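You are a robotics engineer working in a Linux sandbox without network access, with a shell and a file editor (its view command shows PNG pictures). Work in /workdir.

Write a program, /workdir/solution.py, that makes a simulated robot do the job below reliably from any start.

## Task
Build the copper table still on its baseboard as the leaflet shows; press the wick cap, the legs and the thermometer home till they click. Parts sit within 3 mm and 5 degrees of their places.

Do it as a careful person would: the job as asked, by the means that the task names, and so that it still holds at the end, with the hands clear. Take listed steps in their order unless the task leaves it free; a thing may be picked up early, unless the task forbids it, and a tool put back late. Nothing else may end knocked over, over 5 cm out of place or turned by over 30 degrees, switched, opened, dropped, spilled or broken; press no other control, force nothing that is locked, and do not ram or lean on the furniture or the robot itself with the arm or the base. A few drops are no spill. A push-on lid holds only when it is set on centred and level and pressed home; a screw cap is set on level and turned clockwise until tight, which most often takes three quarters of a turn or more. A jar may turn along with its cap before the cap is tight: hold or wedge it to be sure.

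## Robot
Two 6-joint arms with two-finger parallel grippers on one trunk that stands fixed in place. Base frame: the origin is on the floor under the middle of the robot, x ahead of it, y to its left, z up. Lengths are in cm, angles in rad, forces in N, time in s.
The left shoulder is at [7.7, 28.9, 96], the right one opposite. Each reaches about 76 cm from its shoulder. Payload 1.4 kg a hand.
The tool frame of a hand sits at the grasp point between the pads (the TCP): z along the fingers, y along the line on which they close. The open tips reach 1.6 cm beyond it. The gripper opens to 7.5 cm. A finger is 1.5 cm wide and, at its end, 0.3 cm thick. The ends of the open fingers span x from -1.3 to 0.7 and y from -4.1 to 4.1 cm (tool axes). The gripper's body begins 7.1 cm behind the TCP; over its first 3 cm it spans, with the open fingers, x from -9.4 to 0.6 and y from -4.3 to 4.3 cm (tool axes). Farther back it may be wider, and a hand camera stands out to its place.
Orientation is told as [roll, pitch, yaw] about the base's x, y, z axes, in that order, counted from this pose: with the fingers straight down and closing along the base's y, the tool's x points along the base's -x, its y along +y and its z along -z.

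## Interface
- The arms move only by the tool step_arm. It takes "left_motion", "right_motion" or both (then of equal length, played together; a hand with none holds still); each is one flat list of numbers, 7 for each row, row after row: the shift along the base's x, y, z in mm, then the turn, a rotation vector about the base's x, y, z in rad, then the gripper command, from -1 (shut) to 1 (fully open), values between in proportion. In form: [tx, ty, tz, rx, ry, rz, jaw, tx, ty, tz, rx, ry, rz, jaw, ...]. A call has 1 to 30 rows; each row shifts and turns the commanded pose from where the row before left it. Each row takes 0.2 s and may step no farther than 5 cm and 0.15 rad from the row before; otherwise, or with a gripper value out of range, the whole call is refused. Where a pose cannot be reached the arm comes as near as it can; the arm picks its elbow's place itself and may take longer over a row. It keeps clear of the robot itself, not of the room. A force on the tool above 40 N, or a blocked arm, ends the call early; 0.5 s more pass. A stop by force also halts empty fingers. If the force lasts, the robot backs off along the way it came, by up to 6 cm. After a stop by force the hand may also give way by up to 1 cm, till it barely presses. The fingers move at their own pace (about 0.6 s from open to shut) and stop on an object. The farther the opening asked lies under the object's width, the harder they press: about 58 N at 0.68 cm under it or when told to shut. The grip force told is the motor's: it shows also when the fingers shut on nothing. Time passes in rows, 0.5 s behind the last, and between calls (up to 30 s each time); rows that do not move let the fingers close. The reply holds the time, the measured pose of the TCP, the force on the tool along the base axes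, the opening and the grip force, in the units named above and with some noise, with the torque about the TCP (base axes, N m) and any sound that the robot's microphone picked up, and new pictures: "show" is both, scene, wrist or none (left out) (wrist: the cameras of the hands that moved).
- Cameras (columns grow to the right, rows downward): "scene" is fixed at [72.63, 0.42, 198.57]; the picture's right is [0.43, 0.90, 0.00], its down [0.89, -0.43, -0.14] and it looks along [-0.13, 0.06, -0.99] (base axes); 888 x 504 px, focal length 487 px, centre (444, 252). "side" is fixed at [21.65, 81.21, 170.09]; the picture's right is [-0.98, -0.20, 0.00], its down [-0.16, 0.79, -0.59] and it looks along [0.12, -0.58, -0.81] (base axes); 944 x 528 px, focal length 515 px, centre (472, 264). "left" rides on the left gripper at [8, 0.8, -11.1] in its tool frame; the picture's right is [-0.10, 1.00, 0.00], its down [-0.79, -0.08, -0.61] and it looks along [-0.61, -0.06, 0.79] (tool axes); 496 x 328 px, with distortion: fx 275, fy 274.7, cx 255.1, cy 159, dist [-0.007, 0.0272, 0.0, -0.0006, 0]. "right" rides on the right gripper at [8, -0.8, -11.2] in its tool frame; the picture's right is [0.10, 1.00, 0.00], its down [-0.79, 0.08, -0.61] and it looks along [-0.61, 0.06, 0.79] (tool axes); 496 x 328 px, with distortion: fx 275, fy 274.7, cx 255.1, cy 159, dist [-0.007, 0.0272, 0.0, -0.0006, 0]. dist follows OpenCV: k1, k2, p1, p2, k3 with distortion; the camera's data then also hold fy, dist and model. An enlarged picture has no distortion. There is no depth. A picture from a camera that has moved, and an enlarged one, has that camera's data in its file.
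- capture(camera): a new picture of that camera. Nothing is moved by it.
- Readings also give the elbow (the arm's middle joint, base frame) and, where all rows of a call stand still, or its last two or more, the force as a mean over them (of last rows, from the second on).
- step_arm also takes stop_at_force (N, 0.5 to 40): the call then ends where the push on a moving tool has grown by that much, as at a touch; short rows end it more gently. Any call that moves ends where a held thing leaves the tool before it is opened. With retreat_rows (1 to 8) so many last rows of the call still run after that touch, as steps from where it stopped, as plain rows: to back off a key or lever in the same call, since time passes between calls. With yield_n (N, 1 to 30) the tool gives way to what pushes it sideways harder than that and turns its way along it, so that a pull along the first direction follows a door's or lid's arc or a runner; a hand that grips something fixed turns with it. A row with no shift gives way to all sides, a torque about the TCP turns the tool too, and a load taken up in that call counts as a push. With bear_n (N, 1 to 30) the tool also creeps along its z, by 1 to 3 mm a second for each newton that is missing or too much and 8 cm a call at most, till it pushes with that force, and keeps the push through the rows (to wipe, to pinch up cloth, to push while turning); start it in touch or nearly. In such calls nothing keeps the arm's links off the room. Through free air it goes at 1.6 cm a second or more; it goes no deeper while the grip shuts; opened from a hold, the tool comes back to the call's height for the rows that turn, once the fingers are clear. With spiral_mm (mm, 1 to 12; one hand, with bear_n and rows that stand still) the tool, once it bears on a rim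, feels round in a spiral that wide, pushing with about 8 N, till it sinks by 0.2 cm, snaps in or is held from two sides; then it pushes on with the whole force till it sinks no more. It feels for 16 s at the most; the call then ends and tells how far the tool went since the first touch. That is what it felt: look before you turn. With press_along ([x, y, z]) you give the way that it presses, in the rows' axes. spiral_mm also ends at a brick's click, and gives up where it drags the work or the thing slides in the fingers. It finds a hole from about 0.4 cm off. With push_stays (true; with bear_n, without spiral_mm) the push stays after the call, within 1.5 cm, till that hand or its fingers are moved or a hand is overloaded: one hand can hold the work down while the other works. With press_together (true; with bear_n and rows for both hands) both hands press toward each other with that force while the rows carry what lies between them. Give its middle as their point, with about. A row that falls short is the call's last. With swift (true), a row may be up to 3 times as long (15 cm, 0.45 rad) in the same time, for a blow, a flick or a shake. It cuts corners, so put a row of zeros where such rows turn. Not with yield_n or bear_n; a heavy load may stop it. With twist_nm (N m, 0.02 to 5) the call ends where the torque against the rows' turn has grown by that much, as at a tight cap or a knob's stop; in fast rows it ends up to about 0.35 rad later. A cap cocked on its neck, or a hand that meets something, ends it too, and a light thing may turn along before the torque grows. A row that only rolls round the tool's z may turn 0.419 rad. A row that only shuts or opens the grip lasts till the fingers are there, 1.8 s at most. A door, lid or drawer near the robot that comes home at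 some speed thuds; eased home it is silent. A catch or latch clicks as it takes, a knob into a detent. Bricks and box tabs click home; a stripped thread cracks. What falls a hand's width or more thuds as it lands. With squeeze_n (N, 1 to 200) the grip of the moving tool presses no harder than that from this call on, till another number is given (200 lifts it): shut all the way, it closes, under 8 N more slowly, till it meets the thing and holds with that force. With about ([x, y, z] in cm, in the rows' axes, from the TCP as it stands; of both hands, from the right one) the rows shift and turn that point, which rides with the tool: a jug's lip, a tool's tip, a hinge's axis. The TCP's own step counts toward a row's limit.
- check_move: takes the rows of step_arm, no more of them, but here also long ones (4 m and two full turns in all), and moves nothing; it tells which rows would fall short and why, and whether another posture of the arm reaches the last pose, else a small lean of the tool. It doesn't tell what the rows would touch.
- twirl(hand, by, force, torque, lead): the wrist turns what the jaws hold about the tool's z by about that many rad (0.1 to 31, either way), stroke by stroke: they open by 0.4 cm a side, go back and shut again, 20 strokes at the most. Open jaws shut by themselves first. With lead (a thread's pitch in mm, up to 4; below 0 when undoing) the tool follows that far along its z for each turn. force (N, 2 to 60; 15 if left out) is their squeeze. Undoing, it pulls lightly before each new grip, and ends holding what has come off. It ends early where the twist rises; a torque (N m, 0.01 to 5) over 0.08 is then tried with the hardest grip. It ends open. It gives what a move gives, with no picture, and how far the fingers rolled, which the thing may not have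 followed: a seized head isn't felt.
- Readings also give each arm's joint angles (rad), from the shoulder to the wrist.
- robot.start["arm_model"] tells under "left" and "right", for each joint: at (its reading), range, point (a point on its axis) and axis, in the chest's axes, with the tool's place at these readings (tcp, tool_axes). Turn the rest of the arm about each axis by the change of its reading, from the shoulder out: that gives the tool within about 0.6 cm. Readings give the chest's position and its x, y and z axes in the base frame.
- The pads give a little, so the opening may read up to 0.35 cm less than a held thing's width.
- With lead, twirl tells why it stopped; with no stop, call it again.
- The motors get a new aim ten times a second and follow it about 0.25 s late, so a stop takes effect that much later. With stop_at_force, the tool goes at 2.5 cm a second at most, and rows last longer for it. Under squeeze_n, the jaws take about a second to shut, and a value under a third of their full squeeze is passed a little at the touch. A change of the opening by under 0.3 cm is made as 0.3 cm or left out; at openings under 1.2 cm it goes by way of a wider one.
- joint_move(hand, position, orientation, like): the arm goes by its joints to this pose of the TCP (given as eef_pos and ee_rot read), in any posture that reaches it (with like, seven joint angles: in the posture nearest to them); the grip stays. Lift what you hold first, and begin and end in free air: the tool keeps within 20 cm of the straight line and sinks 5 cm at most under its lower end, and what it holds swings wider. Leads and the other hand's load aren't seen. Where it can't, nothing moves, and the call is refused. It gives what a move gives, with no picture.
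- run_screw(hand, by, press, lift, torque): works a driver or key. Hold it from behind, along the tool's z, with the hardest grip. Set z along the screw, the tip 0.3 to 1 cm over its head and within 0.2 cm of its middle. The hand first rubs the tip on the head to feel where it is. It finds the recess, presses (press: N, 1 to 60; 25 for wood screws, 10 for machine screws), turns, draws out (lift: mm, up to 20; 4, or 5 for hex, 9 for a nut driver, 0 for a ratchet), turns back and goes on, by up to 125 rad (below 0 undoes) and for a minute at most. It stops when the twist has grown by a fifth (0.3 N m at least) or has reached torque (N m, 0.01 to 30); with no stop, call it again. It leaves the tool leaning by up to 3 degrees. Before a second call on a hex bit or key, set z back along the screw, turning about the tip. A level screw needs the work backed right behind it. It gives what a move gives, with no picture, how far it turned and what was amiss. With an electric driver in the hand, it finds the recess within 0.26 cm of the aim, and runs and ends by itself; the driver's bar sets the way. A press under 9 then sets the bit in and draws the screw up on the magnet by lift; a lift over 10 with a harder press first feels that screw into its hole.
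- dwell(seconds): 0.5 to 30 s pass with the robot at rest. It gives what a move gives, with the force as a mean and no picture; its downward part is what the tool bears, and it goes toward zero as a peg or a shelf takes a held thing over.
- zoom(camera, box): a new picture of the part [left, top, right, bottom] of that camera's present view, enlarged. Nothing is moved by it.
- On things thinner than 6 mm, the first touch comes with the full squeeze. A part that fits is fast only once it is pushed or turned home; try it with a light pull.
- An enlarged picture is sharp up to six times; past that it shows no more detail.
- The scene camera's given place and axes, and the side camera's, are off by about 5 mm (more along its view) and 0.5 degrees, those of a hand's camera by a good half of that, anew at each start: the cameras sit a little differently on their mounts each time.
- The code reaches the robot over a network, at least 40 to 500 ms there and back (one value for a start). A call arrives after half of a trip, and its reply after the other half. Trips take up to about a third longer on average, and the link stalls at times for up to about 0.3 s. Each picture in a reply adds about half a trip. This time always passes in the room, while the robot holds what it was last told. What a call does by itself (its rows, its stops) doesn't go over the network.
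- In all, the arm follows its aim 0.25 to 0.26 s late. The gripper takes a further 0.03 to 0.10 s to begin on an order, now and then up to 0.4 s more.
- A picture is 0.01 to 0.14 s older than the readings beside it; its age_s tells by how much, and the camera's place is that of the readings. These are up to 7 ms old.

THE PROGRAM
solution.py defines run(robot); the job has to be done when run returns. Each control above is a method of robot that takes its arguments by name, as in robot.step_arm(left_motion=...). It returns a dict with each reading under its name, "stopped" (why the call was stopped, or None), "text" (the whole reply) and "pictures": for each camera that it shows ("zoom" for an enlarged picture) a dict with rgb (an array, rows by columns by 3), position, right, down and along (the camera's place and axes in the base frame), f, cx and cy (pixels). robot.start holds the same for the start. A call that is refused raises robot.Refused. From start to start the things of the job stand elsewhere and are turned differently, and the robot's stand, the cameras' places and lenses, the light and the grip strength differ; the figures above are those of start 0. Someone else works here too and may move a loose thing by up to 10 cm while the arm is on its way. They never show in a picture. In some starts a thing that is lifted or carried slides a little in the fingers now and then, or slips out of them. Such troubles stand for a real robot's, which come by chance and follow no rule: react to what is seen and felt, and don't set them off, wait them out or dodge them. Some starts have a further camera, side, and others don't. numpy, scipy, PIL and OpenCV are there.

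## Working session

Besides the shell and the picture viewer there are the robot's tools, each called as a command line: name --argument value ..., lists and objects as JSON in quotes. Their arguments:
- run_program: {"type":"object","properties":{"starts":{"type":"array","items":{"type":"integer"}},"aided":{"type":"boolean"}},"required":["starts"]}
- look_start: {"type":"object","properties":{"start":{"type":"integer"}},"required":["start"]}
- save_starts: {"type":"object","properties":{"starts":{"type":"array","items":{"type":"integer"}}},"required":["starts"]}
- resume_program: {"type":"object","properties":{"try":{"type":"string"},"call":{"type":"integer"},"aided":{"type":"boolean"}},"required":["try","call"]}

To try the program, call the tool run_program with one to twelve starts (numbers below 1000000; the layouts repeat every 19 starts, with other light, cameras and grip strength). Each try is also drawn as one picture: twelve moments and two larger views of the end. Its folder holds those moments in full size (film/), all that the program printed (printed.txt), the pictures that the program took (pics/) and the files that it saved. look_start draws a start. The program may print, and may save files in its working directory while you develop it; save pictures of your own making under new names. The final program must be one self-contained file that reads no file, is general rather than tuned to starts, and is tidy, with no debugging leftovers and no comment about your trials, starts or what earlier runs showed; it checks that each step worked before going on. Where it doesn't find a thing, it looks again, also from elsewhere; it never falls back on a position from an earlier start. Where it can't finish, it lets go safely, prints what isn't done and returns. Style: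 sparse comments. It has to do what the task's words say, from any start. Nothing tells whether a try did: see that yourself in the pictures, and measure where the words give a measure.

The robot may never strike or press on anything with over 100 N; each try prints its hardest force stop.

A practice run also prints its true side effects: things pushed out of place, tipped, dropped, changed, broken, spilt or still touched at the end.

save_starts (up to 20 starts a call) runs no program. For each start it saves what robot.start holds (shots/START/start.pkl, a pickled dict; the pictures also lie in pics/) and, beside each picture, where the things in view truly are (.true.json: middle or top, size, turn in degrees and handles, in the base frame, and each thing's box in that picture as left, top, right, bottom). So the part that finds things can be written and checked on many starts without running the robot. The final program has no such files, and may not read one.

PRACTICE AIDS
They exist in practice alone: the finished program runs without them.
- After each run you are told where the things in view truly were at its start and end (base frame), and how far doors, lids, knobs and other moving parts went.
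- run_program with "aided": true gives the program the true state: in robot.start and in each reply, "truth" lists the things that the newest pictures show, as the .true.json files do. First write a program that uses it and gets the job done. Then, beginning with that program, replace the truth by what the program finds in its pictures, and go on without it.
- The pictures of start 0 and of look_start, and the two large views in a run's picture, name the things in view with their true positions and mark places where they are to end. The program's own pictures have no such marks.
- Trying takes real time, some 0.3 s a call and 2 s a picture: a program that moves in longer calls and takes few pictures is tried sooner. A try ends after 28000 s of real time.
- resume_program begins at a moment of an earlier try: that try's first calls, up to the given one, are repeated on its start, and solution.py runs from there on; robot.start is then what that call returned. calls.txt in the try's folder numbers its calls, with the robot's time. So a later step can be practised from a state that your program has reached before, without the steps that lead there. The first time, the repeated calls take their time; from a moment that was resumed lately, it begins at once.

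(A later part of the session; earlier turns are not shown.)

run_program --starts '[102,103,104,105,106,107,108,109]'

```text
start 102: the program ran to its end; ended at 1764 s after 898 calls; force stops 0; side effects: none; picture: runs/032_start102/film.png
truly, at the start (base frame, cm): still baseboard middle [41.4, 1.8, 78.4], turned 83.0 degrees; spirit burner middle [37.9, 26.9, 75.8], turned -15.0 degrees; stand ring middle [54.7, 32.8, 75.9], turned -59.0 degrees; copper boiler middle [33.1, 45.3, 78.4], turned 101.0 degrees; herb sieve middle [27.0, 20.9, 76.8], turned 62.0 degrees; onion head middle [35.4, -28.3, 78.9], turned -121.0 degrees; receiving glass middle [62.5, -8.7, 76.3], turned -31.0 degrees; copper cooler middle [39.2, -45.5, 77.9], turned -80.0 degrees; copper coil middle [44.4, -48.0, 76.6], turned 115.0 degrees; wick cap middle [28.3, 5.2, 75.3], turned -39.0 degrees; stand leg middle [56.1, -22.2, 79.6], turned -93.0 degrees; stand leg middle [55.9, -25.7, 79.6], turned -93.0 degrees; stand leg middle [55.7, -29.2, 79.6], turned -93.0 degrees; dial thermometer middle [69.4, -34.8, 75.8], turned -106.0 degrees; drilled parts block middle [55.6, -31.4, 75.1], turned -93.0 degrees; ring rest middle [54.7, 32.8, 74.9], turned -79.0 degrees
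truly, at the end (base frame, cm): still baseboard middle [41.4, 1.8, 78.4], turned 83.0 degrees; spirit burner middle [40.4, -6.6, 77.6], turned -82.0 degrees; stand ring middle [40.3, -6.6, 85.0], turned -158.0 degrees; copper boiler middle [40.3, -6.5, 87.1], turned 24.0 degrees; herb sieve middle [40.3, -6.5, 90.9], turned 23.0 degrees; onion head middle [40.9, -1.6, 95.3], turned 83.0 degrees; receiving glass middle [42.9, 13.5, 78.1], turned -9.0 degrees; copper cooler middle [42.2, 8.2, 85.9], turned 83.0 degrees; copper coil middle [41.9, 6.3, 87.1], turned 32.0 degrees; wick cap middle [40.4, -6.6, 79.9], turned -76.0 degrees; stand leg middle [43.8, -2.0, 80.8], turned -68.0 degrees; stand leg middle [42.5, -12.0, 80.8], turned -78.0 degrees; stand leg middle [34.6, -5.9, 80.8], turned -48.0 degrees; dial thermometer middle [40.3, -6.5, 98.8], turned 42.0 degrees; safety goggles middle [-32.0, 68.0, 99.7], turned 105.0 degrees
Trying again, as the thermometer is not where it was.
The still is built.

start 103: the program ran to its end; ended at 1541 s after 893 calls; force stops 0; side effects: none; picture: runs/032_start103/film.png
truly, at the start (base frame, cm): still baseboard middle [44.4, 3.4, 78.4], turned 176.0 degrees; spirit burner middle [30.2, 32.2, 75.8], turned -146.0 degrees; stand ring middle [48.4, 37.1, 75.9], turned -103.0 degrees; copper boiler middle [29.3, 48.5, 78.4], turned 80.0 degrees; herb sieve middle [49.5, 57.8, 76.8], turned -170.0 degrees; onion head middle [30.4, -15.5, 78.9], turned -89.0 degrees; receiving glass middle [23.1, 3.7, 76.3], turned 151.0 degrees; copper cooler middle [35.2, -30.4, 77.9], turned -27.0 degrees; copper coil middle [78.7, -25.0, 76.6], turned 152.0 degrees; wick cap middle [43.3, 17.0, 75.3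], turned -2.0 degrees; stand leg middle [52.4, -10.6, 79.6], turned -74.0 degrees; stand leg middle [53.4, -14.0, 79.6], turned -74.0 degrees; stand leg middle [54.3, -17.4, 79.6], turned -74.0 degrees; dial thermometer middle [55.1, -35.4, 75.8], turned 0.0 degrees; ring rest middle [48.4, 37.1, 74.9], turned -123.0 degrees; drilled parts block middle [54.9, -19.5, 75.1], turned -74.0 degrees
truly, at the end (base frame, cm): still baseboard middle [44.4, 3.4, 78.4], turned 176.0 degrees; spirit burner middle [52.8, 2.9, 77.6], turned 122.0 degrees; stand ring middle [52.9, 2.9, 85.0], turned -64.0 degrees; copper boiler middle [52.8, 2.9, 87.1], turned -24.0 degrees; herb sieve middle [52.8, 2.9, 90.9], turned 127.0 degrees; onion head middle [47.9, 3.2, 95.3], turned 176.0 degrees; receiving glass middle [32.6, 4.1, 78.1], turned 97.0 degrees; copper cooler middle [37.9, 3.8, 85.9], turned 176.0 degrees; copper coil middle [39.7, 3.7, 87.1], turned 159.0 degrees; wick cap middle [52.8, 2.9, 79.9], turned 5.0 degrees; stand leg middle [58.0, 5.4, 80.8], turned -73.0 degrees; stand leg middle [52.4, -2.9, 80.8], turned -63.0 degrees; stand leg middle [48.0, 6.1, 80.8], turned -42.0 degrees; dial thermometer middle [52.8, 2.9, 98.8], turned -144.0 degrees
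The still is built.

start 104: the program ran to its end; ended at 2478 s after 1299 calls; force stops 0; side effects: none; picture: runs/032_start104/film.png
truly, at the start (base frame, cm): still baseboard middle [46.7, 1.6, 78.4], turned -88.0 degrees; spirit burner middle [55.6, 44.2, 75.8], turned 169.0 degrees; stand ring middle [56.9, 29.1, 75.9], turned -95.0 degrees; copper boiler middle [34.4, 28.9, 78.4], turned 147.0 degrees; herb sieve middle [34.4, 48.1, 76.8], turned -5.0 degrees; onion head middle [42.7, -26.9, 78.9], turned -101.0 degrees; receiving glass middle [60.8, -9.8, 76.3], turned 30.0 degrees; copper cooler middle [29.1, -33.2, 77.9], turned -177.0 degrees; copper coil middle [54.2, -58.7, 76.6], turned 88.0 degrees; wick cap middle [29.8, 18.3, 75.3], turned 174.0 degrees; stand leg middle [53.7, -21.3, 79.6], turned -76.0 degrees; stand leg middle [54.5, -24.7, 79.6], turned -76.0 degrees; stand leg middle [55.4, -28.1, 79.6], turned -76.0 degrees; dial thermometer middle [29.8, -12.2, 75.8], turned 55.0 degrees; drilled parts block middle [55.9, -30.3, 75.1], turned -76.0 degrees
truly, at the end (base frame, cm): still baseboard middle [46.7, 1.6, 78.4], turned -88.0 degrees; spirit burner middle [46.5, 10.0, 77.6], turned 121.0 degrees; stand ring middle [46.5, 10.1, 85.0], turned -88.0 degrees; copper boiler middle [46.5, 10.1, 87.1], turned 119.0 degrees; onion head middle [46.6, 5.2, 95.3], turned -88.0 degrees; receiving glass middle [47.3, -10.3, 78.1], turned -18.0 degrees; copper cooler middle [46.9, -4.9, 85.9], turned -88.0 degrees; copper coil middle [46.8, -3.0, 87.1], turned 144.0 degrees; wick cap middle [46.5, 10.0, 79.9], turned -115.0 degrees; stand leg middle [52.3, 10.3, 80.8], turned -33.0 degrees; stand leg middle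 [43.7, 5.0, 80.8], turned -37.0 degrees; stand leg middle [43.4, 15.0, 80.8], turned -54.0 degrees; dial thermometer middle [46.5, 10.1, 98.8], turned 104.0 degrees
Trying again, as the sieve is not where it was.
Trying again, as the glass has turned in the fingers.
Trying again, as the glass does not go in.
Trying again, as the glass cannot be set in as it is held.
Trying again, as the glass does not go in.
Trying again, as the thermometer is not where it was.
Trying again, as the thermometer is not to be found.
The still is built.

start 105: the program ran to its end; ended at 1898 s after 1094 calls; force stops 0; side effects: none; picture: runs/032_start105/film.png
truly, at the start (base frame, cm): still baseboard middle [42.0, 9.9, 78.4], turned -89.0 degrees; spirit burner middle [24.9, 19.7, 75.8], turned -83.0 degrees; stand ring middle [54.3, 42.0, 75.9], turned -102.0 degrees; copper boiler middle [37.9, 56.6, 78.4], turned -165.0 degrees; herb sieve middle [37.7, 37.1, 76.8], turned 92.0 degrees; onion head middle [30.3, -15.8, 78.9], turned -3.0 degrees; receiving glass middle [55.3, -3.1, 76.3], turned 8.0 degrees; copper cooler middle [26.1, 4.1, 77.9], turned -51.0 degrees; copper coil middle [44.3, -25.0, 76.7], turned -75.0 degrees; wick cap middle [27.6, 26.3, 75.3], turned 157.0 degrees; stand leg middle [50.5, -12.5, 79.6], turned -88.0 degrees; stand leg middle [50.6, -16.0, 79.6], turned -88.0 degrees; stand leg middle [50.7, -19.5, 79.6], turned -88.0 degrees; dial thermometer middle [59.6, -20.3, 75.8], turned -96.0 degrees; drilled parts block middle [50.8, -21.7, 75.1], turned -88.0 degrees; ring rest middle [54.3, 42.0, 74.9], turned -122.0 degrees
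truly, at the end (base frame, cm): still baseboard middle [42.1, 9.9, 78.4], turned -89.0 degrees; spirit burner middle [41.9, 18.4, 77.6], turned 178.0 degrees; stand ring middle [41.9, 18.4, 85.0], turned 151.0 degrees; copper boiler middle [41.8, 18.4, 87.1], turned 135.0 degrees; herb sieve middle [41.7, 18.4, 90.9], turned 61.0 degrees; onion head middle [41.9, 13.5, 95.3], turned -89.0 degrees; receiving glass middle [42.2, -1.9, 78.1], turned 18.0 degrees; copper cooler middle [42.2, 3.6, 85.9], turned -86.0 degrees; copper coil middle [42.1, 5.5, 87.1], turned -120.0 degrees; wick cap middle [41.9, 18.4, 79.9], turned -152.0 degrees; stand leg middle [47.7, 18.5, 80.8], turned -69.0 degrees; stand leg middle [39.1, 13.4, 80.8], turned -49.0 degrees; stand leg middle [38.9, 23.4, 80.8], turned -40.0 degrees; dial thermometer middle [41.8, 18.4, 98.8], turned -147.0 degrees
Trying again, as the coil does not go in.
Trying again, as the coil does not go in.
The still is built.

start 106: the program ran to its end; ended at 1501 s after 909 calls; force stops 0; side effects: none; picture: runs/032_start106/film.png
truly, at the start (base frame, cm): still baseboard middle [50.1, 0.9, 78.4], turned -95.0 degrees; spirit burner middle [36.4, 10.1, 75.8], turned -4.0 degrees; stand ring middle [50.7, 27.8, 75.9], turned -76.0 degrees; copper boiler middle [34.0, 30.2, 78.4], turned 144.0 degrees; herb sieve middle [58.5, 43.8, 76.8], turned -73.0 degrees; onion head middle [43.8, -26.1, 78.9], turned -85.0 degrees; receiving glass middle [34.2, -8.7, 76.3], turned 128.0 degrees; copper cooler middle [32.8, -27.0, 77.9], turned -180.0 degrees; copper coil middle [41.6, -34.6, 76.6], turned -143.0 degrees; wick cap middle [36.7, 0.6, 75.3], turned 129.0 degrees; stand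 leg middle [54.1, -22.9, 79.6], turned -89.0 degrees; stand leg middle [54.1, -26.4, 79.6], turned -89.0 degrees; stand leg middle [54.2, -29.9, 79.6], turned -89.0 degrees; dial thermometer middle [74.8, -34.7, 75.8], turned -147.0 degrees; ring rest middle [50.7, 27.8, 74.9], turned -96.0 degrees; drilled parts block middle [54.2, -32.1, 75.1], turned -89.0 degrees
truly, at the end (base frame, cm): still baseboard middle [50.1, 0.9, 78.4], turned -95.0 degrees; spirit burner middle [50.7, 9.4, 77.6], turned 3.0 degrees; stand ring middle [50.7, 9.4, 85.0], turned -95.0 degrees; copper boiler middle [50.7, 9.4, 87.1], turned 89.0 degrees; herb sieve middle [50.6, 9.4, 90.9], turned -106.0 degrees; onion head middle [50.2, 4.5, 95.3], turned -95.0 degrees; receiving glass middle [49.0, -10.9, 78.1], turned 174.0 degrees; copper cooler middle [49.5, -5.5, 85.9], turned -94.0 degrees; copper coil middle [49.6, -3.5, 87.1], turned 95.0 degrees; wick cap middle [50.7, 9.4, 79.9], turned -86.0 degrees; stand leg middle [56.6, 8.9, 80.8], turned -21.0 degrees; stand leg middle [48.3, 14.6, 80.8], turned 1.0 degrees; stand leg middle [47.5, 4.6, 80.8], turned -45.0 degrees; dial thermometer middle [50.6, 9.4, 98.8], turned -101.0 degrees
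Trying again, as the left arm was stopped: stopped in row 4 (left hand): the held thing left the tool; the commanded pose is now the measured one.
Trying again, as the burner is not where it was.
The still is built.

start 107: the program ran to its end; ended at 1308 s after 777 calls; force stops 0; side effects: none; picture: runs/032_start107/film.png
truly, at the start (base frame, cm): still baseboard middle [48.8, -3.3, 78.4], turned -147.0 degrees; spirit burner middle [43.8, 17.5, 75.8], turned -88.0 degrees; stand ring middle [54.1, 33.5, 75.9], turned -79.0 degrees; copper boiler middle [32.4, 29.6, 78.4], turned -93.0 degrees; herb sieve middle [38.3, 41.8, 76.8], turned -7.0 degrees; onion head middle [39.8, -36.8, 78.9], turned 95.0 degrees; receiving glass middle [25.9, -11.2, 76.3], turned -137.0 degrees; copper cooler middle [26.3, -32.8, 77.9], turned -30.0 degrees; copper coil middle [72.6, -51.5, 76.6], turned 104.0 degrees; wick cap middle [27.3, 8.9, 75.3], turned -7.0 degrees; stand leg middle [54.5, -22.5, 79.6], turned -90.0 degrees; stand leg middle [54.5, -26.0, 79.6], turned -90.0 degrees; stand leg middle [54.5, -29.5, 79.6], turned -90.0 degrees; dial thermometer middle [62.3, -32.3, 75.8], turned -65.0 degrees; ring rest middle [54.1, 33.5, 74.9], turned -99.0 degrees; drilled parts block middle [54.5, -31.7, 75.1], turned -90.0 degrees
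truly, at the end (base frame, cm): still baseboard middle [48.7, -3.4, 78.4], turned -147.0 degrees; spirit burner middle [55.8, 1.2, 77.6], turned -104.0 degrees; stand ring middle [55.8, 1.2, 85.0], turned -147.0 degrees; copper boiler middle [55.9, 1.2, 87.1], turned -130.0 degrees; herb sieve middle [55.8, 1.2, 90.9], turned -54.0 degrees; onion head middle [51.7, -1.5, 95.3], turned -147.0 degrees; receiving glass middle [39.0, -9.7, 78.1], turned 177.0 degrees; copper cooler middle [43.4, -6.8, 85.9], turned -148.0 degrees; copper coil middle [44.9, -5.8, 87.1], turned 60.0 degrees; wick cap middle [55.8, 1.2, 79.9], turned 56.0 degrees; stand leg middle [59.0, -3.6, 80.8], turned -47.0 degrees; stand leg middle [58.5, 6.4, 80.8], turned -66.0 degrees; stand leg middle [50.1, 1.0, 80.8], turned -55.0 degrees; dial thermometer middle [62.3, -32.3, 75.8], turned -65.0 degrees; leaflet middle [78.6, 5.8, 87.3], turned -91.0 degrees; drilled parts block middle [54.1, -31.8, 75.1], turned -88.0 degrees
Trying again, as there is no clear way for the right arm.
Trying again, as there is no clear way for the right arm.
Trying again, as there is no clear way for the right arm.
Trying again, as there is no clear way for the right arm.
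Trying again, as there is no clear way for the right arm.
Trying again, as there is no clear way for the right arm.
Trying again, as there is no clear way for the right arm.
Trying again, as there is no clear way for the right arm.
Trying again, as there is no clear way for the right arm.
Trying again, as there is no clear way for the right arm.
Trying again, as there is no clear way for the right arm.
Trying again, as there is no clear way for the right arm.
Trying again, as there is no clear way for the right arm.
Not in place: thermometer.

start 108: the program ran to its end; ended at 2002 s after 1049 calls; force stops 0; side effects: none; picture: runs/032_start108/film.png
truly, at the start (base frame, cm): still baseboard middle [50.0, 11.6, 78.4], turned 83.0 degrees; spirit burner middle [65.3, 12.0, 75.8], turned -98.0 degrees; stand ring middle [63.4, 38.6, 75.9], turned -93.0 degrees; copper boiler middle [45.3, 42.2, 78.4], turned -116.0 degrees; herb sieve middle [47.0, 57.0, 76.8], turned -47.0 degrees; onion head middle [47.7, -16.8, 78.9], turned -88.0 degrees; receiving glass middle [50.8, -34.9, 76.3], turned -125.0 degrees; copper cooler middle [38.5, -24.2, 77.9], turned 97.0 degrees; copper coil middle [65.0, -20.0, 76.6], turned -14.0 degrees; wick cap middle [37.9, -11.5, 75.3], turned 124.0 degrees; stand leg middle [59.1, -9.9, 79.6], turned -90.0 degrees; stand leg middle [59.1, -13.4, 79.6], turned -90.0 degrees; stand leg middle [59.2, -16.9, 79.6], turned -90.0 degrees; dial thermometer middle [64.7, 1.3, 75.8], turned -50.0 degrees; drilled parts block middle [59.2, -19.1, 75.1], turned -90.0 degrees; ring rest middle [63.4, 38.6, 74.9], turned -113.0 degrees
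truly, at the end (base frame, cm): still baseboard middle [50.0, 11.6, 78.4], turned 83.0 degrees; spirit burner middle [49.0, 3.2, 77.6], turned -117.0 degrees; stand ring middle [49.0, 3.1, 85.0], turned -157.0 degrees; copper boiler middle [48.9, 3.1, 87.1], turned -163.0 degrees; herb sieve middle [48.9, 3.0, 90.9], turned -104.0 degrees; onion head middle [49.5, 7.9, 95.3], turned 83.0 degrees; receiving glass middle [51.4, 23.2, 78.1], turned 8.0 degrees; copper cooler middle [50.8, 17.9, 85.9], turned 82.0 degrees; copper coil middle [50.6, 16.0, 87.1], turned -80.0 degrees; stand leg middle [51.3, -2.2, 80.8], turned -67.0 degrees; stand leg middle [43.3, 3.9, 80.8], turned -57.0 degrees; dial thermometer middle [48.9, 3.0, 98.8], turned -8.0 degrees
Trying again, as the thermometer is not where it was.
Trying again, as the burner is not where it was.
Trying again, as the coil is not where it was.
The still is built.

start 109: the program ran to its end; ended at 2128 s after 1352 calls; force stops 0; side effects: none; picture: runs/032_start109/film.png
truly, at the start (base frame, cm): still baseboard middle [38.8, -3.7, 78.4], turned -83.0 degrees; spirit burner middle [22.9, -7.7, 75.8], turned -112.0 degrees; stand ring middle [56.6, 22.2, 75.9], turned -95.0 degrees; copper boiler middle [34.9, 25.1, 78.4], turned 82.0 degrees; herb sieve middle [28.7, 41.2, 76.8], turned 120.0 degrees; onion head middle [39.6, -33.4, 78.9], turned -86.0 degrees; receiving glass middle [31.3, -27.2, 76.3], turned 98.0 degrees; copper cooler middle [26.2, -40.0, 77.9], turned -144.0 degrees; copper coil middle [47.4, -46.8, 76.7], turned -74.0 degrees; wick cap middle [54.1, -15.1, 75.3], turned 117.0 degrees; stand leg middle [52.6, -25.8, 79.6], turned -89.0 degrees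; stand leg middle [52.7, -29.3, 79.6], turned -89.0 degrees; stand leg middle [52.8, -32.8, 79.6], turned -89.0 degrees; dial thermometer middle [23.4, -20.4, 75.8], turned -123.0 degrees; drilled parts block middle [52.8, -35.1, 75.1], turned -89.0 degrees; ring rest middle [56.6, 22.2, 74.9], turned -115.0 degrees
truly, at the end (base frame, cm): still baseboard middle [38.8, -3.7, 78.4], turned -83.0 degrees; spirit burner middle [37.7, 4.8, 77.6], turned -25.0 degrees; stand ring middle [37.7, 4.7, 85.0], turned 157.0 degrees; copper boiler middle [37.7, 4.8, 87.1], turned 58.0 degrees; herb sieve middle [37.7, 4.8, 90.9], turned 17.0 degrees; onion head middle [38.3, -0.1, 95.3], turned -83.0 degrees; receiving glass middle [40.3, -15.2, 78.1], turned 16.0 degrees; copper cooler middle [39.4, -10.0, 85.9], turned -87.0 degrees; copper coil middle [39.3, -8.1, 87.1], turned -109.0 degrees; stand leg middle [43.5, 5.5, 80.8], turned -43.0 degrees; stand leg middle [35.5, -0.6, 80.8], turned -42.0 degrees; stand leg middle [34.3, 9.4, 80.8], turned -42.0 degrees; dial thermometer middle [37.7, 4.8, 98.8], turned 166.0 degrees
Trying again, as the coil does not go in.
Trying again, as the coil does not go in.
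The still is built.
```

```bash
cd /workdir; diff -r src src_032 && echo same; sed -n '/SEATED head/,$p' runs/032_start107/log.txt | cut -c1-190 | head -50; grep -n "detour\|set down" runs/032_start107/log.txt | cut -c1-150 | head -20
```

```text
same
33:[49 107s]   detour coil 4.33 [35.6  21.84 76.65  0.  ]
34:[49 107s]   detour coil 4.42 [32.6   3.84 76.65  0.  ]
411:[323 529s]   detour coil 4.33 [35.6  21.84 76.65  0.  ]
412:[323 529s]   detour coil 4.38 [29.6   9.84 76.65  0.  ]
694:[575 944s]   detour coil 4.33 [35.6  21.84 76.65  0.  ]
708:[600 994s]   set down
```

View /workdir/runs/032_start107/film.png

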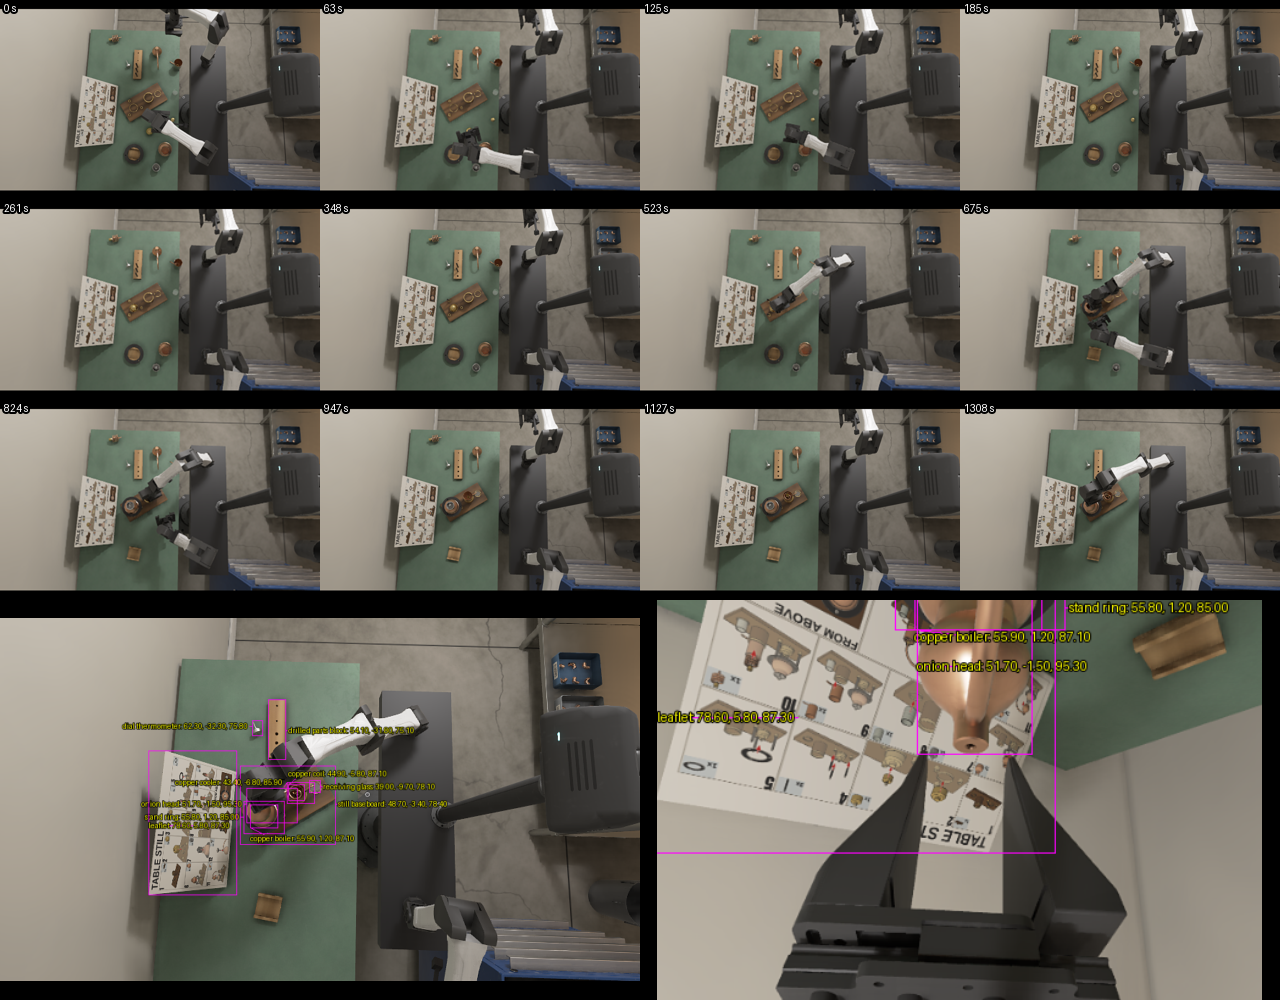

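```bash
cd /workdir; tail -60 runs/032_start107/log.txt; cat src/g_room.py
```

```text
[743 1241s]     seek#528 gauge head score 0.54 n 129 strain 0.1 [-0.3 -0.2  0.1  0.1  0.  -0. ]
[744 1241s]     seek#529 register sieve score 0.61 n 1404 strain 0.2 [-0.2  0.2  0.1 -0.1 -0.1 -0. ]
[745 1241s]     seek#530 register sieve score 0.50 n 1007 strain 0.2 [ 0.1  0.7 -0.2  0.  -0.1  0. ]
[745 1241s]    respun 0
[745 1241s]     seek#531 measure head score 0.53 n 518 strain 0.4 [ 0.5 -0.4 -0.1 -0.4 -0.2  0. ]
[745 1241s]    measure [ 2.7 -2.1 16.8 -0.6 -0.3 -0.1]
[746 1251s]    trim [ 1.1 -0.2 -0.5 -0.3  0.1  0.2]
[747 1251s]     seek#532 register sieve score 0.00 n 0 strain 0.0 [0. 0. 0. 0. 0. 0.]
[748 1251s]     seek#533 register sieve score 0.54 n 257 strain 0.3 [-0.   0.1  0.3  0.1 -0.1  0. ]
[748 1251s]     seek#534 gauge head score 0.54 n 130 strain 0.0 [ 0.2  0.1 -0.1  0.1 -0.1  0.1]
[749 1251s]     seek#535 register sieve score 0.61 n 1393 strain 0.1 [ 0.1 -0.1 -0.   0.1  0.1  0. ]
[750 1251s]     seek#536 register sieve score 0.50 n 998 strain 0.1 [ 0.2  0.3 -0.1  0.   0.  -0. ]
[750 1251s]    respun 0
[750 1251s]     seek#537 measure head score 0.54 n 498 strain 0.5 [-0.4  0.1 -0.7 -0.1  0.4 -0.1]
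[750 1251s]    measure [ 0.7  0.  13.9 -0.2  0.4  0.1]
[754 1262s]    lower True 1.39 F [4.2, 1.4, -0.9]
[755 1262s]     seek#538 register sieve score 0.00 n 0 strain 0.0 [0. 0. 0. 0. 0. 0.]
[756 1262s]     seek#539 register sieve score 0.55 n 160 strain 0.3 [ 0.2 -0.4 -0.3 -0.   0.1  0. ]
[756 1262s]     seek#540 gauge head score 0.53 n 130 strain 0.2 [ 0.5 -0.1  0.1 -0.  -0.1  0. ]
[757 1262s]     seek#541 register sieve score 0.63 n 1382 strain 0.0 [-0.1 -0.  -0.1 -0.  -0.1 -0. ]
[758 1262s]     seek#542 register sieve score 0.51 n 1091 strain 0.1 [ 0.1  0.4 -0.1  0.  -0.1  0. ]
[758 1262s]    respun 0
[758 1262s]     seek#543 measure head score 0.51 n 444 strain 0.8 [-1.6 -0.2  0.6  0.2  0.3 -0.1]
[758 1262s]    measure [ 0.3 -0.6  0.7 -0.1  0.8 -0.3]
[758 1262s]   enter True
[759 1273s]    bear 3 dev [ 0.5 -0.5 -2.3  0.1  0.2 -0.2] F [1.9, 1.8, 2.7] [0.0, -0.14, 0.07] lean 52
[760 1274s]    bear 0 dev [ 0.2  0.5  1.5  0.2 -0.1  0.1] F [0.4, 0.7, -1.7] [-0.03, 0.03, 0.04] lean 52
[761 1274s]     seek#544 register sieve score 0.00 n 0 strain 0.0 [0. 0. 0. 0. 0. 0.]
[762 1274s]     seek#545 register sieve score 0.55 n 160 strain 0.1 [-0.2  0.1 -0.  -0.   0.1 -0. ]
[762 1274s]     seek#546 gauge head score 0.51 n 129 strain 0.5 [-0.4  0.2 -0.2 -0.2  0.6 -0.1]
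[763 1274s]     seek#547 register sieve score 0.62 n 1380 strain 0.0 [ 0.1  0.   0.1 -0.   0.  -0. ]
[764 1274s]     seek#548 register sieve score 0.51 n 1091 strain 0.0 [ 0.1  0.3 -0.1  0.  -0.  -0. ]
[764 1274s]    respun 0
[764 1274s]     seek#549 measure head score 0.51 n 444 strain 0.3 [ 0.8 -0.4  0.3  0.2 -0.2  0.1]
[764 1274s]    measure [ 0.3 -0.4 -0.1  0.2  0.5 -0.1]
[764 1274s]   pressed True
[768 1286s]     seek#550 register sieve score 0.58 n 167 strain 0.0 [ 0.1  0.2  0.   0.   0.  -0. ]
[769 1286s]     seek#551 register sieve score 0.00 n 0 strain 0.0 [0. 0. 0. 0. 0. 0.]
[770 1286s]     seek#552 register sieve score 0.61 n 1581 strain 0.3 [-0.4  0.1 -0.  -0.  -0.1  0. ]
[771 1286s]     seek#553 register sieve score 0.49 n 939 strain 1.1 [-0.5 -1.4  0.3 -0.2  0.1 -0.1]
[771 1286s]     seek#554 seat head score 0.46 n 640 strain 0.2 [-0.2  0.3 -0.3 -0.3 -0.6 -0. ]
[772 1298s]   !! seat there is no clear way for the right arm
[772 1298s] MISHAP there is no clear way for the right arm
[773 1299s]   recovered [(7.51, None), (3.58, None)]
[774 1301s]   recovered [(7.51, None), (3.58, None)]
[776 1305s]   recovered [(7.51, None), (3.58, None)]
[777 1308s]   recovered [(7.51, None), (3.58, None)]
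[777 1308s]   recovered [(7.51, None), (3.58, None)]
[777 1308s]   recovered [(7.51, None), (3.58, None)]
[777 1308s]   recovered [(7.51, None), (3.58, None)]
[777 1308s]   recovered [(7.51, None), (3.58, None)]
[777 1308s]   recovered [(7.51, None), (3.58, None)]
[777 1308s]   recovered [(7.51, None), (3.58, None)]
[777 1308s]   recovered [(7.51, None), (3.58, None)]
[777 1308s]   recovered [(7.51, None), (3.58, None)]
[777 1308s]   recovered [(7.51, None), (3.58, None)]
[777 1308s]   recovered [(7.51, None), (3.58, None)]
[777 1308s]   recovered [(7.51, None), (3.58, None)]
[777 1308s]   recovered [(7.51, None), (3.58, None)]
[777 1308s] END real 2183

# ---------------------------------------------------------------- things, and the room between them

class Body:
    """A thing whose pose is kept relative to what carries it; `clarity` is how well it showed when last seen."""

    def __init__(self, kind, T=None):
        self.kind, self.shape, self.parent, self.local = kind, SHAPES[kind], None, T
        self.sure, self.clarity, self.missed, self.clicked, self.width, self.before = False, 0, 0, False, 0, None
        self.faint = 0.68 if kind == "glass" else 1

    def put(self, T, parent=None):
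        self.parent, self.local = parent, T if parent is None else inv(parent.T) @ T

    def bears(self, body):
        return body is self or isinstance(body.parent, Body) and self.bears(body.parent)

    @property
    def T(self):
        return self.local if self.parent is None else self.parent.T @ self.local

    @property
    def centre(self):
        return apply(self.T, self.shape.centre)


def solids(bodies):
    return [(body.shape, body.T) for body in bodies]


def finger_section(z):
    """How thick a finger is, and where its back edge lies."""
    return (np.interp(z, [-7.1, -4.3, -1.5, -0.8, 1.6], [2.65, 1.84, 0.67, 0.55, 0.3]),
            np.interp(z, [-5.5, -4.3, 1.6], [-9.4, -5.8, -0.7]))


def finger_balls():
    for z in (1.45, 1, 0.5, 0, -0.55, -1.15, -1.8, -2.6, -3.5, -4.6, -6):
        thick, back = finger_section(z)
        for x in np.linspace(back + thick / 2, 0.7 - thick / 2, int((0.7 - back) / max(0.6, 0.8 * thick)) + 2):
            yield from ((x, side * thick / 2, z, thick / 2) for side in (-1, 1))


FINGERS = np.array(list(finger_balls()))
PALM = np.array([(x, y, -8.6, 2) for x in (-7.9, -5.5, -3.2, -0.9) for y in (-2.8, 0, 2.8)]
                + [(-4.4, 0, z, 3.6) for z in (-12, -15, -18)] + [(-8, 0, -13, 2.8)]
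                + [(x, 0, -12, 1.5) for x in (0.5, 2.5, 4.5, 6.5)] + [(8.6, y, -11.9, 2.3) for y in (-0.7, 0.7)])
# Spheres along the arm: between which two points of its skeleton, how far along, and their radius.
BONES = ([(0, 1, u, 4.8) for u in (0.65, 0.85, 1)] + [(2, 3, u, 4.8) for u in np.linspace(0, 1, 7)]
         + [(3, 4, 0.5, 4.6), (3, 4, 1, 4.4), (3, 5, 0.7, 4), (3, 5, 1, 4.7)])
LINKS = np.array([np.eye(6)[[a, b]].T @ [1 - u, u] for a, b, u, _ in BONES])
RADII = np.r_[FINGERS[:, 3], PALM[:, 3], np.array(BONES)[:, 3]]
SPREAD = np.outer(np.r_[np.sign(FINGERS[:, 1]), np.zeros(len(PALM))], EY) / 2
GLOBE = unit([p for p in itertools.product(np.linspace(-1, 1, 5), repeat=3) if max(map(abs, p)) == 1])
TRUNK = cKDTree(Shape(box((-10, -45, 79), (18.2, 45, 88)), box((-10, -12, 88), (6, 12, 150)),
                      *[Lathe([(0, 88), (7, 88), (7, 99), (4, 103), (0, 103)], p[:2]) for p in ROOT.values()], grain=1.5).cloud)


def skeleton(name, q):
    """The tool's pose; the shoulder, the elbow, the forearm's two ends, the wrist and the motor on top of it."""
    T, joints, axes = chain(name, q)
    _, shoulder, elbow, end, wrist, _ = np.moveaxis(joints, -2, 0)
    crank = elbow + 0.057 * (end - elbow) + 0.231 * np.cross(end - elbow, axes[..., 1, :])
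    return T, np.stack([shoulder, elbow, crank, end, wrist, wrist + 5.5 * axes[..., 4, :]], -2)


def balls(arm, q, width):
    """The middles of spheres that wrap the fingers, the hand and the arm."""
    T, points = skeleton(arm.name, q)
    hand = np.r_[FINGERS, PALM][:, :3] + np.multiply.outer(width, SPREAD)
    return apply(arm.drift, np.concatenate([apply(T, hand), LINKS @ points], -2))


def trunk_gap(arm, q):
    return (TRUNK.query(balls(arm, q, 4)[..., 80:, :], distance_upper_bound=9)[0] - RADII[80:]).min(-1)


@functools.lru_cache
def gripper(width):
    fingers = [Hull([(x, side * (width / 2 + u), z) for z in span for u in (-0.03, finger_section(z)[0] + 0.08)
                     for x in (0.78, finger_section(z)[1] - 0.08)])
               for side in (-1, 1) for span in ((1.5, -1.5), (-1.5, -5.5, -7.1))]
    return Shape(*fingers, box((-9.4, -4.3, -10.1), (0.6, 4.3, -7.1)), grain=2)


def screens(arm, own=False, q=None, width=None):
    """What an arm hides from a camera."""
    T, points = skeleton(arm.name, arm.q if q is None else q)
    out = [(gripper(round(arm.width if width is None else width, 1)), arm.drift @ T)]
    if not own:
        lens = apply(T, [(-4.4, 0, -12), (8, 0, -12), (9, 0, -12)])
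        links = Tube(np.r_[points, lens[:1]], 4.3)
        out.append((Shape(links, Tube(lens[:2], 0.9), Tube(lens[1:], 2.1), grain=3), arm.drift))
    return out


class Room:
    """Tells how much room an arm has among the given solids and the other arm."""

    def __init__(self, things, other=None, q=None):
        clouds = [apply(T, shape.cloud) for shape, T in things] + [TRUNK.data]
        if other is not None:
            P = balls(other, other.q if q is None else q, other.width)
            wide = RADII[:, None, None] + 3.2
            clouds.append(thinned((P[:, None] + wide * GLOBE).reshape(-1, 3), 1.2))
        self.tree = cKDTree(np.concatenate(clouds), balanced_tree=False, compact_nodes=False)

    def around(self, P, r, most):
        d = self.tree.query(P, distance_upper_bound=np.max(r) + most)[0]
        return np.minimum((np.minimum(d, P[..., 2] - TABLE + 0.1) - r).min(-1), most)

    def gaps(self, arm, q, width, load=None):
        """The room left round the fingers, round the rest of the arm and round what it carries."""
        P, cuts = balls(arm, q, width), (0, 80, len(FINGERS), len(RADII) - len(LINKS), len(RADII))
        tips, roots, palm, links = (self.around(P[..., a:b, :], RADII[a:b], 2) for a, b in zip(cuts, cuts[1:]))
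        carried = 2 + 0 * tips
        if load is not None:
            shape, local = load
            carried = self.around(apply(arm.drift @ forward(arm.name, q) @ local, shape.points), 0.2, 2)
        return np.stack([np.minimum(tips, roots), np.minimum(palm, links), carried], -1)

    def passes(self, arm, start, end, width, load, least):
        """Whether the straight way between two postures keeps the room asked for, less so near its ends."""
        length = np.abs(end - start) @ [55, 55, 45, 28, 20, 12]
        u = np.linspace(0, 1, int(length / 1.2) + 3)[1:-1, None]
        need = np.minimum(np.minimum(least[0] + 0.1 * u * length, least[1] + 0.1 * (1 - u) * length), least[2])
        q = start + u * (end - start)
        return all((self.gaps(arm, q[k::5], width, load) >= need[k::5]).all() for k in range(min(5, len(q))))

    def route(self, arm, goal, width, load=None):
        """Postures to pass on a clear way to the goal."""
        ends = np.array([arm.q, goal])
        rng = np.random.default_rng(0)
        raised = [q + lift * np.array([0, -1, bend, -bend / 2, 0, 0]) for q in ends for lift in (0.1, 0.2, 0.35, 0.55) for bend in (0, 1)]
        between = ends[0] + rng.uniform(-0.1, 1.1, (90, 1)) * (goal - ends[0]) + rng.normal([0, -0.25, 0.1, 0, 0, 0], 0.25, (90, 6))
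        nodes = np.r_[raised, between]
        nodes = nodes[arm.solve(arm.drift @ forward(arm.name, nodes))[1] > 0.03]
        nodes = np.r_[ends, nodes]
        room = self.gaps(arm, nodes, width, load)
        for wanted in (1.7, 0.9, 0.4):
            least = np.minimum(room - 0.15, wanted)
            cost, known = norm((nodes[:, None] - nodes) * [1.4, 1.4, 1, 0.7, 0.5, 0.4], axis=2) + 0.1, set()
            tight = np.r_[False, False, room[2:].min(1) < wanted]
            cost[tight], cost[:, tight] = np.inf, np.inf
            for _ in range(120):
                far, before = dijkstra(cost, indices=1, return_predecessors=True)
                if np.isinf(far[0]):
                    break
                way = [0]
                while way[-1] != 1:
                    way.append(before[way[-1]])
                for i, j in zip(way, way[1:]):
                    if (i, j) not in known and not self.passes(arm, nodes[i], nodes[j], width, load, (least[i], least[j], wanted)):
                        cost[i, j] = cost[j, i] = np.inf
                        break
                    known.add((i, j))
                else:
                    return nodes[way[1:]]
        raise Mishap("there is no clear way for the %s arm" % arm.name)
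```

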